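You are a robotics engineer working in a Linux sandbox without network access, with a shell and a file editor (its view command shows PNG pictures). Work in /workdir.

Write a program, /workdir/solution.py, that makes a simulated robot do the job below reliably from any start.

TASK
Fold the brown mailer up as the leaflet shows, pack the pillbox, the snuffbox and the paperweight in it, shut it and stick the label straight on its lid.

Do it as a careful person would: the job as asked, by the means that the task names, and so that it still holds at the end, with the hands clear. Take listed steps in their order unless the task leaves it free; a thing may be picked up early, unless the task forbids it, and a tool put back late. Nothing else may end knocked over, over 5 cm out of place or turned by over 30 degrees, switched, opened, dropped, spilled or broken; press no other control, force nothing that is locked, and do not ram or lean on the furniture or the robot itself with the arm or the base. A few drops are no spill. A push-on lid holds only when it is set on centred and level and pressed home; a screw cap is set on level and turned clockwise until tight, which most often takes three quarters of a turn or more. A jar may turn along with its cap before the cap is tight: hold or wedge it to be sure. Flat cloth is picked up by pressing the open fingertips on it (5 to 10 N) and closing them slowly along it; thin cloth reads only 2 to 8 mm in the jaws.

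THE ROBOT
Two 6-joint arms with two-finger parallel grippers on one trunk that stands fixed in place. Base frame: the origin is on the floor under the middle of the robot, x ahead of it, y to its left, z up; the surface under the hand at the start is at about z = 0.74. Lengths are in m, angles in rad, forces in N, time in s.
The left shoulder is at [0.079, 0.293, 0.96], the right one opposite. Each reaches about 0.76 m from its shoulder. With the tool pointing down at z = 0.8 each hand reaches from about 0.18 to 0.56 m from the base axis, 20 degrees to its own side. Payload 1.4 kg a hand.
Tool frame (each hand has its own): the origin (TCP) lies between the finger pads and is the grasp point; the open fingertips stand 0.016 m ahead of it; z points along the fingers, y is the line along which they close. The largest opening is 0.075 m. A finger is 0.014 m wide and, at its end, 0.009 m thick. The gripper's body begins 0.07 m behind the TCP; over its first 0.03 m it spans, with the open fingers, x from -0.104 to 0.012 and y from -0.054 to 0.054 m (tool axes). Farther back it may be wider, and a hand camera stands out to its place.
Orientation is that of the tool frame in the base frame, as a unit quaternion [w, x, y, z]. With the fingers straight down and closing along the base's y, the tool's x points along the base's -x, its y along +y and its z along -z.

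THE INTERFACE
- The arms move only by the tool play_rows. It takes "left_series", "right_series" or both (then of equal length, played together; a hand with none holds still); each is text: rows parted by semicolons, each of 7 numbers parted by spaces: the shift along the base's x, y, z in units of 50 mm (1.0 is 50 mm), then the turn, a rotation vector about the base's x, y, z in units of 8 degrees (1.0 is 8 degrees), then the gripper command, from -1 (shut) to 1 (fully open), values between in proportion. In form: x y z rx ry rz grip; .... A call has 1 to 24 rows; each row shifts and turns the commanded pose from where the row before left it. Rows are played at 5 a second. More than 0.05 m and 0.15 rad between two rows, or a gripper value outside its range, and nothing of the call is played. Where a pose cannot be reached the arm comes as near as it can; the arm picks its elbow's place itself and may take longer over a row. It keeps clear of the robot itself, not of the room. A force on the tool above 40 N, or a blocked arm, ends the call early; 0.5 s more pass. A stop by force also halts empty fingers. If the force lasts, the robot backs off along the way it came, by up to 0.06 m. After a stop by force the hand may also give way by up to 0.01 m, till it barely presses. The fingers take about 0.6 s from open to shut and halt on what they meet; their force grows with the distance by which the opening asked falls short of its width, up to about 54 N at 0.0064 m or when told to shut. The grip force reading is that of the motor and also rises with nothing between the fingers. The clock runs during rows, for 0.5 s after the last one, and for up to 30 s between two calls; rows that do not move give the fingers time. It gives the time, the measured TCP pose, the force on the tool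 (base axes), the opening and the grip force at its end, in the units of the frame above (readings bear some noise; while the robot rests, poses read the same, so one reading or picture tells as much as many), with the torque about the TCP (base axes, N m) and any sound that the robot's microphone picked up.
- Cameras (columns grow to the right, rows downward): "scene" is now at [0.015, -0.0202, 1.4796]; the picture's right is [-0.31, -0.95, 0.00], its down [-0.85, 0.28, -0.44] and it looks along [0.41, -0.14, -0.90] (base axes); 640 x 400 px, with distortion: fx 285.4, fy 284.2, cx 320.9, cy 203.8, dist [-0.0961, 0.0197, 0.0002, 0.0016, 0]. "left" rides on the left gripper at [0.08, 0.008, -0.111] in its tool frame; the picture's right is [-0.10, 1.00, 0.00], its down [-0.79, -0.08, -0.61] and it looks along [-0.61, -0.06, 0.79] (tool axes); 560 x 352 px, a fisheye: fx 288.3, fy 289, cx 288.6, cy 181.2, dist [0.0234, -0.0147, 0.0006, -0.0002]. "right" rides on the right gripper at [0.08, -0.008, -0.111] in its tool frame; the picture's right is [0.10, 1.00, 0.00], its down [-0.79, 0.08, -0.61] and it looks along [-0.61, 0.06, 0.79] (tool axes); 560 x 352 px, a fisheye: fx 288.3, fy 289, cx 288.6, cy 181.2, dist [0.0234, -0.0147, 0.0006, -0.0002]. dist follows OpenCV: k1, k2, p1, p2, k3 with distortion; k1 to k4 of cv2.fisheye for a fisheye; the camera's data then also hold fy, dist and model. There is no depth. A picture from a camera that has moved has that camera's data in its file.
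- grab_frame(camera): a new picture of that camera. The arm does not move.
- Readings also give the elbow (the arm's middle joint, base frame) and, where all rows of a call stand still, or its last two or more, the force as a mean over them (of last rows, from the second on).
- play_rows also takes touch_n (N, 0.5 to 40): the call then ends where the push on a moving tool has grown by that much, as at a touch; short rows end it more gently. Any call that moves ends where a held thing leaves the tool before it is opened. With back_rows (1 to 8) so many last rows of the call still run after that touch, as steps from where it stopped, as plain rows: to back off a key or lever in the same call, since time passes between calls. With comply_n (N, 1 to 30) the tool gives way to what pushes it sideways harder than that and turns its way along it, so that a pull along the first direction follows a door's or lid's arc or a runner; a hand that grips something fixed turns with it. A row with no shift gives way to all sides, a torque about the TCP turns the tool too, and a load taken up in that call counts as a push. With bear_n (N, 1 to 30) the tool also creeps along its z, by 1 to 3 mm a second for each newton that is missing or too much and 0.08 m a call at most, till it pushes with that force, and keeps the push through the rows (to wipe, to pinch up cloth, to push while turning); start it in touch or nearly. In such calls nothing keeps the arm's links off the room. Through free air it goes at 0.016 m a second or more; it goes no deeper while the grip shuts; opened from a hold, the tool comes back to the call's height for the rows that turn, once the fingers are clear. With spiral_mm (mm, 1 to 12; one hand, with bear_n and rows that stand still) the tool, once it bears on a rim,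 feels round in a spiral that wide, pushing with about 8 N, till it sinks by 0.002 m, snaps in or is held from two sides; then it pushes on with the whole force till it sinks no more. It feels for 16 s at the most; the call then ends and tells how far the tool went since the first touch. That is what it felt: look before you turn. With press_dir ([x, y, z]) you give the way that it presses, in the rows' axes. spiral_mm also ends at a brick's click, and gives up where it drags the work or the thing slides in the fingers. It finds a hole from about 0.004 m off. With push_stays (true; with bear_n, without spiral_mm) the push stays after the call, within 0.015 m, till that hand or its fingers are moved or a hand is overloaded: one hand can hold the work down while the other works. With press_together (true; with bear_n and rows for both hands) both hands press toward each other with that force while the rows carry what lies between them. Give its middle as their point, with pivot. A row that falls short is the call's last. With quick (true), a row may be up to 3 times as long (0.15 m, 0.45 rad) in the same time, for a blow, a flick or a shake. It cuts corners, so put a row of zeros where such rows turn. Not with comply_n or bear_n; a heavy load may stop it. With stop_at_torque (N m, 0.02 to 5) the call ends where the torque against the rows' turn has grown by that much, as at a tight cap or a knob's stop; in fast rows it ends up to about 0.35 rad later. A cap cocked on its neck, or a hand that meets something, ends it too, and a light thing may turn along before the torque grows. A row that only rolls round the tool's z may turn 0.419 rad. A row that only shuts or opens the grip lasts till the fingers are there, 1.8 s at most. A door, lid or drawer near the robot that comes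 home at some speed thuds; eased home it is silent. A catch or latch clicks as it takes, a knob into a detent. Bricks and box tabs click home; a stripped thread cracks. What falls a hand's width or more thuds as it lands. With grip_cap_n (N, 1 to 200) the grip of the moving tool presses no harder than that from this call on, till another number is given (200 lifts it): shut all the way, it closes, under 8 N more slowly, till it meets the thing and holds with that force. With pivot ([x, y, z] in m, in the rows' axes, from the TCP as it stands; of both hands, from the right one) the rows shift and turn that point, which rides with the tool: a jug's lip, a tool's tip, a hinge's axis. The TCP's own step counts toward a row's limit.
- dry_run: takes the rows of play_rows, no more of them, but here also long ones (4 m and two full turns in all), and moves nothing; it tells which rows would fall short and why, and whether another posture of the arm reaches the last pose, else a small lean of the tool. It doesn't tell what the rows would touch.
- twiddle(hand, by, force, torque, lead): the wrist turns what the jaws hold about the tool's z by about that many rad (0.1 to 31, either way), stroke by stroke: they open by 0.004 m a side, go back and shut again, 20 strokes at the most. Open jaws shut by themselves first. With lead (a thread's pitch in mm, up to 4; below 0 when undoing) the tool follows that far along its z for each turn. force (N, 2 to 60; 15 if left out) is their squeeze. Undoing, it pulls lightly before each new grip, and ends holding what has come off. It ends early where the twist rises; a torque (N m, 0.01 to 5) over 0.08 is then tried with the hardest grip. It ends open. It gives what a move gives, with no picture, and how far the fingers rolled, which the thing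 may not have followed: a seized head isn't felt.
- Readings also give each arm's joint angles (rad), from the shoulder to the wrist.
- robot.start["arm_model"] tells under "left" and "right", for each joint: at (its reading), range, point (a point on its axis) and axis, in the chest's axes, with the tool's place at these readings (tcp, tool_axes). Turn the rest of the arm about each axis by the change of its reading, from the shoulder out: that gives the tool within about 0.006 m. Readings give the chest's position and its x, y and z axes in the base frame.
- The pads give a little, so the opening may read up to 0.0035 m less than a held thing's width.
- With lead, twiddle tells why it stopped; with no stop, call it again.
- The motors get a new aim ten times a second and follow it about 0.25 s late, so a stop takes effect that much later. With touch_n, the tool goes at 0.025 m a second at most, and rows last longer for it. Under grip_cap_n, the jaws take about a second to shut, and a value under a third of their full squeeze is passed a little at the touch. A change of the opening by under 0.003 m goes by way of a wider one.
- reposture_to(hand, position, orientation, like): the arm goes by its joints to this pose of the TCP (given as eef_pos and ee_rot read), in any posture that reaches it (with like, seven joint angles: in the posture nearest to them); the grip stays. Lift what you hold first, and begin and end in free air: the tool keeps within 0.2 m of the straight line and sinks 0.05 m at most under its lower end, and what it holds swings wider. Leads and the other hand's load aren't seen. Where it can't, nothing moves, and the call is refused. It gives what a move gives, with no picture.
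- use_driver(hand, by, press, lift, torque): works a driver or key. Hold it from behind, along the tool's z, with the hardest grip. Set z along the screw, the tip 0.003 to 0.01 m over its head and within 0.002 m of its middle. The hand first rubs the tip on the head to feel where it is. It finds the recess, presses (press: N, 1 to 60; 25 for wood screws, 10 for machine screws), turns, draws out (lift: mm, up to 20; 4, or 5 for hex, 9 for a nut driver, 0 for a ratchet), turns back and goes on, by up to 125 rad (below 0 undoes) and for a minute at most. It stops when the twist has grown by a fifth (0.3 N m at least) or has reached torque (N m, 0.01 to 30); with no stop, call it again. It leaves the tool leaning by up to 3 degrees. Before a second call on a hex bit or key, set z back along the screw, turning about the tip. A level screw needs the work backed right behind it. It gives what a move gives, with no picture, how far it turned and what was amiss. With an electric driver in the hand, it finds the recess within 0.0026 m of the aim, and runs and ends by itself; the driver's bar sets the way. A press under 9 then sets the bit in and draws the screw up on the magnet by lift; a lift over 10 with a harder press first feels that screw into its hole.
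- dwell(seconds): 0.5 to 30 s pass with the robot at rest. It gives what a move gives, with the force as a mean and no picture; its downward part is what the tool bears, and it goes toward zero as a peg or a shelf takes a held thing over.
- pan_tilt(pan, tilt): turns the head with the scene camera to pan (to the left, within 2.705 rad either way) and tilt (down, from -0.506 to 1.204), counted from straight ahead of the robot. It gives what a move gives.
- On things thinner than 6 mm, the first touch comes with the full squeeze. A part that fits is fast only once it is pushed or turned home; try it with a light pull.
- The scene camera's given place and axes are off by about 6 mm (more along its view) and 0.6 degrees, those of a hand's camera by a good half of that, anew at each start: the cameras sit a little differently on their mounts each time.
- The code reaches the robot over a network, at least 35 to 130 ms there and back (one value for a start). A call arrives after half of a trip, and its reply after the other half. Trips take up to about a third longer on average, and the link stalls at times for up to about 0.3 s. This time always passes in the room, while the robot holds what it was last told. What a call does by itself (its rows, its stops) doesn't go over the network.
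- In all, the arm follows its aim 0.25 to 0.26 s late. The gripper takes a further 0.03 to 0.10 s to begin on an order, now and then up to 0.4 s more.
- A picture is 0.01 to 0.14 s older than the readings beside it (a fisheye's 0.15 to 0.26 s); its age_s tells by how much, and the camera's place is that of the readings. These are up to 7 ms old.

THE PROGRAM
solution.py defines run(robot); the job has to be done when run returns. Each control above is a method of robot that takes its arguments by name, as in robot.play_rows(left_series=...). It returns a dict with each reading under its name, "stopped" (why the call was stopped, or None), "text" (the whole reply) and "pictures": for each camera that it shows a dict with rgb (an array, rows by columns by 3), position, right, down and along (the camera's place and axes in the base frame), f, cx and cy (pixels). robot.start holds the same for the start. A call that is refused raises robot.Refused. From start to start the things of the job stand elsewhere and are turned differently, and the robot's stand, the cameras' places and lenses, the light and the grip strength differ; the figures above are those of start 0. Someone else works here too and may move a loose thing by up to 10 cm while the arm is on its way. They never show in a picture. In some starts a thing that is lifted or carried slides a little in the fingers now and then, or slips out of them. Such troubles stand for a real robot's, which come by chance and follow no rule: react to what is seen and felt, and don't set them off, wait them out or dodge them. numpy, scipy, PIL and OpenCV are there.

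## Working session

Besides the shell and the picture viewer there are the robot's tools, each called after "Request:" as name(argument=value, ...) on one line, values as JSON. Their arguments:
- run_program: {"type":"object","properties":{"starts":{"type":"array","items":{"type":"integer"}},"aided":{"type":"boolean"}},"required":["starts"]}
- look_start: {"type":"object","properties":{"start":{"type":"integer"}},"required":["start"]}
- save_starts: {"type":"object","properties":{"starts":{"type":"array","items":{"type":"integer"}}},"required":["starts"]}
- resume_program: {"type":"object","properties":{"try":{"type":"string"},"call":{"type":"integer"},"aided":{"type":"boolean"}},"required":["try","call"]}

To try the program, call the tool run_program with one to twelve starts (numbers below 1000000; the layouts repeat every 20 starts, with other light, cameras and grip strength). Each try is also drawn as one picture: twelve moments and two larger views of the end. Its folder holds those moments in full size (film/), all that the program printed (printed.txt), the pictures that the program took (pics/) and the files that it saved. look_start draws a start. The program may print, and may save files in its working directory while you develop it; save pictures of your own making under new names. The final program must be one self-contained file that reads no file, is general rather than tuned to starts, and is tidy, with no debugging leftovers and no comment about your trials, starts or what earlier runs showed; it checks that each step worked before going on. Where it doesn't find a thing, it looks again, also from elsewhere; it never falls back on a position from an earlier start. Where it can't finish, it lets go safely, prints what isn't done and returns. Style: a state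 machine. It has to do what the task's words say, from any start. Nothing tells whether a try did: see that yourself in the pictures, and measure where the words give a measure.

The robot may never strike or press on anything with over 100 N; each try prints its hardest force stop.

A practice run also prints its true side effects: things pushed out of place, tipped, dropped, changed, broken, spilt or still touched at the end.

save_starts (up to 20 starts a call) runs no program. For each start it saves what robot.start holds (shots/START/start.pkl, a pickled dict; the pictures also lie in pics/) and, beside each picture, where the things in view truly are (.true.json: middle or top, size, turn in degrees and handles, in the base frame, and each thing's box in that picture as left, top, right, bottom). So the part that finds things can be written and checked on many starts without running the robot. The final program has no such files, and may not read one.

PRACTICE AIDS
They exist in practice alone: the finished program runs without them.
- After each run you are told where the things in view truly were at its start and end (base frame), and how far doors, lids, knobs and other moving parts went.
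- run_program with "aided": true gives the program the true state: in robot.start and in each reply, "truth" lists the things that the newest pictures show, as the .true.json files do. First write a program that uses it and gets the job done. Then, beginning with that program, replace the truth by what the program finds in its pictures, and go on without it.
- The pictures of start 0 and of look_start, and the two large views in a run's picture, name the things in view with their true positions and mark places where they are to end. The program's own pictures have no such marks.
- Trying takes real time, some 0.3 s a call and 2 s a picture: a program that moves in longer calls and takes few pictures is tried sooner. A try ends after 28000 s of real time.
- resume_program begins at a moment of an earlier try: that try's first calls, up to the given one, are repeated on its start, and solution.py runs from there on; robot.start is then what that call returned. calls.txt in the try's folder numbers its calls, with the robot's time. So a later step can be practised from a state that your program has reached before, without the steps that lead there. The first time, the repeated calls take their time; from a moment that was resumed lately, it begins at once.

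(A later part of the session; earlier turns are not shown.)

View /workdir/v/a.png

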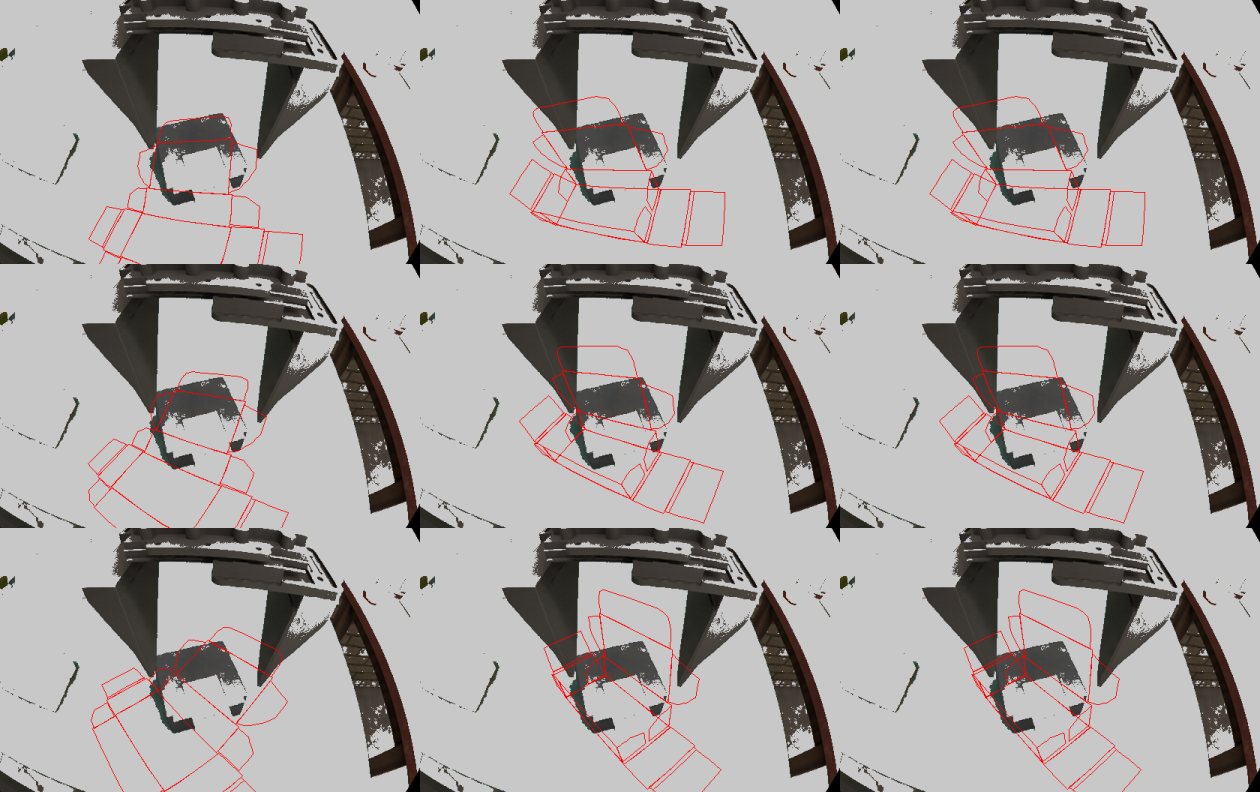

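```bash
cd /workdir && for n in 030 044 047 050 052 054 069 076; do echo "=== $n"; awk '/^def run\(robot\)/{p=1} p' runs/${n}_start16/solution.py | cut -c1-260; done
```

```text
=== 030
def run(robot):
    rig,kw=restore(robot,'/workdir/runs/007_start16/cal.pkl'); box=kw['box']
    rig.look('scene')
    slide(rig,box,Pose.level(0.30,0,0),72,143); box=truebox(rig); st(rig,box,'drag')
    L,R=Side(box,'left'),Side(box,'right')
    checkpoint(rig,'p1',box=box)
    rig.play({'left':rig.swing('left',L.pose((150,200,120),(72,25,90)))})
    hold_down(rig,R,(0,0,3),(90,30,170))
    att=(72,25,90)
    legs=lift_edge(rig,L,(WALL_U,104,1.4),EX,143,att,5,2.3,90,(0,-1.5,0))
    for part in (legs[:4],legs[4:7],legs[7:10],legs[10:]):
        stroke(rig,'left',part); st(rig,box,'lift')
    rig.look('scene')
    hinge=np.array((WALL_U,104,1.4))
    stroke(rig,'left',[L.leg(hinged(hinge,EX,a,r),att) for a,r in ((75,146),(55,150),(40,160))]+[L.leg((190,190,130),att)],0.1); st(rig,box,'off')
    rig.play({'right':let_up(rig,'right',(0,0,0.06))})
    rig.look('scene')
    rig.play({h:rig.swing(h,PARK[h]) for h in HANDS}); slide(rig,truebox(rig),Pose.level(0.35,0,0),-25,214); box=truebox(rig); st(rig,box,'drag')
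    checkpoint(rig,'p2',box=box)
=== 044
def run(robot):
    rig,kw=restore(robot,'/workdir/runs/030_start16/p1.pkl'); box=kw['box']
    L,R=Side(box,'left'),Side(box,'right')
    att=(-45,-12,15); scene(box)
    rig.play({'right':rig.swing('right',R.pose((150,200,120),att),0)})
    rig.look('right')
    rig.play({'right':rig.swing('right',R.pose((212,104,60),att))})
    hold_down(rig,L,(0,0,3),(90,-18,25))
    flap=Flap((WALL_U,104,1.4),EX,143)
    lift_edge(rig,R,flap,att,6,2.5,36,slant=-1.5); st(rig,box,'off')
    lift_edge(rig,R,flap,att,4,2.5,74,8,slant=-1.2); st(rig,box,'off')
    scene(box,back=32)
    rig.move('right',[R.pose((190,170,130),att)])
    rig.play({'left':let_up(rig,'left',(0,0.03,0.06))})
    checkpoint(rig,'p2',box=box)
    hold_down(rig,L,(-10,172,3),tilted(92,42),22,60); st(rig,box,'hold')
    press_over(rig,R,Flap((WALL_U,75,1.4),EX,143),BACK_WAY,3.4,32,160,6); st(rig,box,'off')
    scene(box,back=88)
    rig.play({'left':let_up(rig,'left',(0,0.03,0.08))})
    park(rig); st(rig,box,'end')
    checkpoint(rig,'p3',box=truebox(rig))
=== 047
def run(robot):
    rig,kw=restore(robot,'/workdir/runs/044_start16/p2.pkl'); box=kw['box']
    L,R=Side(box,'left'),Side(box,'right')
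    scene(box,back=26)
    hold_down(rig,L,(-10,172,3),tilted(92,42),22,60); st(rig,box,'hold')
    press_over(rig,R,Flap((WALL_U,0,1.4),EX,143),BACK_WAY,26,160,6); st(rig,box,'off')
    scene(box,back=92)
    rig.play({'left':let_up(rig,'left',(0,0.03,0.08))})
    park(rig); side_look(rig,box); box=truebox(rig)
    goal=Pose.level(0.405,0,0)
    shove(rig,box,goal); scene(goal,back=90); park(rig); box=truebox(rig) if rig.robot.truth else goal; st(rig,box,'slid')
    side_look(rig,box)
    checkpoint(rig,'p4',box=box)
=== 050
def run(robot):
    rig,kw=restore(robot,'/workdir/runs/047_start16/p4.pkl'); box=kw['box']
    goal=Pose.level(0.41,0,0); scene(box,back=80)
    shove(rig,box,goal); scene(goal,back=80); park(rig); box=truebox(rig) if rig.robot.truth else goal; st(rig,box,'slid')
    side_look(rig,box)
    pinch_up_front(rig,box,80)
    park(rig); st(rig,box,'end'); box=truebox(rig) if rig.robot.truth else goal
    checkpoint(rig,'p5',box=box)
    L,R=Side(box,'left'),Side(box,'right')
    scene(box,('front',),back=76,front=44)
    hold_down(rig,L,(-8,182,3),tilted(92,36),22,60); st(rig,box,'hold')
    rig.play({'right':rig.swing('right',R.pose((-110,40,130),(70,0,41)),0)})
    press_over(rig,R,Flap((-WALL_U,0,1.4),-EX,55.2),FRONT_WAY,44,160,6); st(rig,box,'off')
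    rig.play({'left':let_up(rig,'left',(0,0.03,0.08))})
    rig.move('right',[R.pose((-110,60,140),(70,0,41))],0.15)
    park(rig); side_look(rig,box); box=truebox(rig) if rig.robot.truth else goal
    checkpoint(rig,'p6',box=box)
    state={'back':76,'front':86,'right back ear':-21,'left back ear':-21,'right front ear':-15,'left front ear':-15}; scene(box,**state)
    for hand in ('right','left'):
        side_look(rig,box,hand)
        fold_ears(rig,box,hand,state)
        park(rig); box=truebox(rig) if rig.robot.truth else goal
    side_look(rig,box,'left'); side_look(rig,box)
    checkpoint(rig,'p7',box=box)
=== 052
def run(robot):
    rig,kw=restore(robot,'/workdir/runs/051_start16/p4b.pkl'); box=goal=kw['box']; scene(box,back=80)
    pinch_up_front(rig,box,80)
    park(rig); st(rig,box,'end'); box=truebox(rig) if rig.robot.truth else goal
    checkpoint(rig,'p5',box=box)
    L,R=Side(box,'left'),Side(box,'right')
    scene(box,('front',),back=76,front=50)
    hold_down(rig,L,(-8,182,3),tilted(92,36),22,60); st(rig,box,'hold')
    rig.play({'right':rig.swing('right',R.pose((-110,40,130),(70,0,41)),0)})
    press_over(rig,R,Flap((-WALL_U,0,1.4),-EX,55.2),FRONT_WAY,48,160,6); st(rig,box,'off')
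    rig.play({'left':let_up(rig,'left',(0,0.03,0.08))})
    rig.move('right',[R.pose((-110,60,140),(70,0,41))],0.15)
    park(rig); side_look(rig,box); box=truebox(rig) if rig.robot.truth else goal
    checkpoint(rig,'p6',box=box)
    state={'back':76,'front':86,'right back ear':-21,'left back ear':-21,'right front ear':-15,'left front ear':-15}; scene(box,**state)
    for hand in ('right','left'):
        fold_ears(rig,box,hand,state)
        park(rig); box=truebox(rig) if rig.robot.truth else goal
    side_look(rig,box,'left'); side_look(rig,box)
    checkpoint(rig,'p7',box=box)
=== 054
def run(robot):
    rig,kw=restore(robot,'/workdir/runs/052_start16/p6.pkl'); box=goal=kw['box']
    state={'back':76,'front':86,'right back ear':-21,'left back ear':-21,'right front ear':-15,'left front ear':-15}; scene(box,**state)
    for hand in ('right','left'):
        fold_ears(rig,box,hand,state)
        park(rig); box=truebox(rig) if rig.robot.truth else goal
    side_look(rig,box,'left'); side_look(rig,box)
    checkpoint(rig,'p7',box=box)
=== 069
def run(robot):
    rig,kw=restore(robot,'/workdir/runs/062_start16/p8.pkl'); box=goal=kw['box']
    state={'back':88,'front':85,'right back ear':88,'left back ear':88,'right front ear':92,'left front ear':92}
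    for hand in ('right','left'):
        scene(box,**state); side=Side(box,hand)
        if hand=='left':
            hold_floor(rig,box,'right'); crease_side(rig,side); raise_side(rig,side)
        roll_side(rig,side)
        state.update({hand+' outer':90,hand+' top':90,hand+' inner':90}); scene(box,(hand+' outer',hand+' top',hand+' inner'),**state)
        print(lock_side(rig,side))
        park(rig); box=truebox(rig); checkpoint(rig,'p10'+hand,box=box)
=== 076
def run(robot):
    HIDE[0]='RBe LBe RFe LFe Ri Li Ro Lo Rt Lt'.split()
    rig,kw=restore(robot,'/workdir/runs/069_start16/p10left.pkl'); state=STATE; park(rig); box=truebox(rig)
    for h in HANDS: state.update({h+' back ear':90,h+' front ear':90,h+' outer':90,h+' top':90,h+' inner':90})
    scene(box,(),**state); snap(rig,'scene','s0')
    for name,(x,y,yaw) in dict(pillbox=(0.295,0.306,-70),paperweight=(0.364,0.264,-40),snuffbox=(0.502,0.289,-133+180)).items():
        g=grasp_pose(np.array([x,y,TABLE_Z]),yaw,THINGS[name].place[2] if name!='snuffbox' else 29)
        rig.play({'left':rig.swing('left',g*Pose((0.0,0,-0.07)),OPENING)}); rig.grip('left',OPENING); snap(rig,'left',name)
        print(pick(rig,name,g)); snap(rig,'left',name+'_held')
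        print(pack(rig,name,box,yaw)); snap(rig,'left',name+'_put'); st(rig,box,'put')
        rig.move('left',[rig.aimed('left').shifted((-0.03,0.12,0.03))],0.15)
    park(rig); snap(rig,'scene','s1'); box=truebox(rig); print({n:(box.local(rig.robot.truth[n]['centre'])/MM,rig.robot.truth[n]['tilt']) for n in THINGS if n in rig.robot.truth} if not DRY else '')
    checkpoint(rig,'p11',box=box)
    for hand in ('left','right'):
        o=OTHER[hand]; scene(box,(o+' outer',),**state); side=Side(box,hand)
        block_box(rig,Side(box,o))
        scene(box,(o+' outer',hand+' wing',),**state)
        fold_wing(rig,side,87); st(rig,box,'wing')
        state[hand+' wing']=82; scene(box,(),**state)
        unblock_box(rig,Side(box,o)); park(rig); box=truebox(rig)
    checkpoint(rig,'p12',box=box)
```

```bash
cd /workdir; ls; wc -l src/*.py dev/*.py
```

```text
dev
pics
runs
shots
solution.py
src
start0
v
   292 src/a_base.py
   169 src/b_rig.py
    50 src/c0_model.py
    89 src/c_blank.py
    34 src/d_calib.py
    93 src/e_moves.py
   119 src/f_walls.py
   140 src/g_sides.py
   111 src/h_lid.py
    44 src/i_things.py
    61 src/j_label.py
     4 dev/build.py
    25 dev/camx.py
     8 dev/dry.py
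    13 dev/e0.py
    31 dev/e1.py
    14 dev/e2.py
    14 dev/e3.py
    57 dev/fake.py
    23 dev/fing.py
    11 dev/fing2.py
    43 dev/fing3.py
    79 dev/fit0.py
    30 dev/fit1.py
    45 dev/fit2.py
    55 dev/fit3.py
    25 dev/fit4.py
    41 dev/fit5.py
    41 dev/fit6.py
    19 dev/g1.py
    11 dev/g10.py
    10 dev/g11.py
    23 dev/g12.py
    20 dev/g13.py
    18 dev/g14.py
     8 dev/g2.py
    13 dev/g3.py
    21 dev/g4.py
    15 dev/g5.py
    14 dev/g6.py
    16 dev/g7.py
    17 dev/g8.py
    10 dev/g9.py
    91 dev/geo.py
   103 dev/harness.py
    31 dev/kin0.py
     9 dev/off.py
    37 dev/opt.py
    15 dev/reach.py
    11 dev/t1.py
     7 dev/t2.py
    23 dev/top.py
    16 dev/truthgeo.py
  2319 total
```

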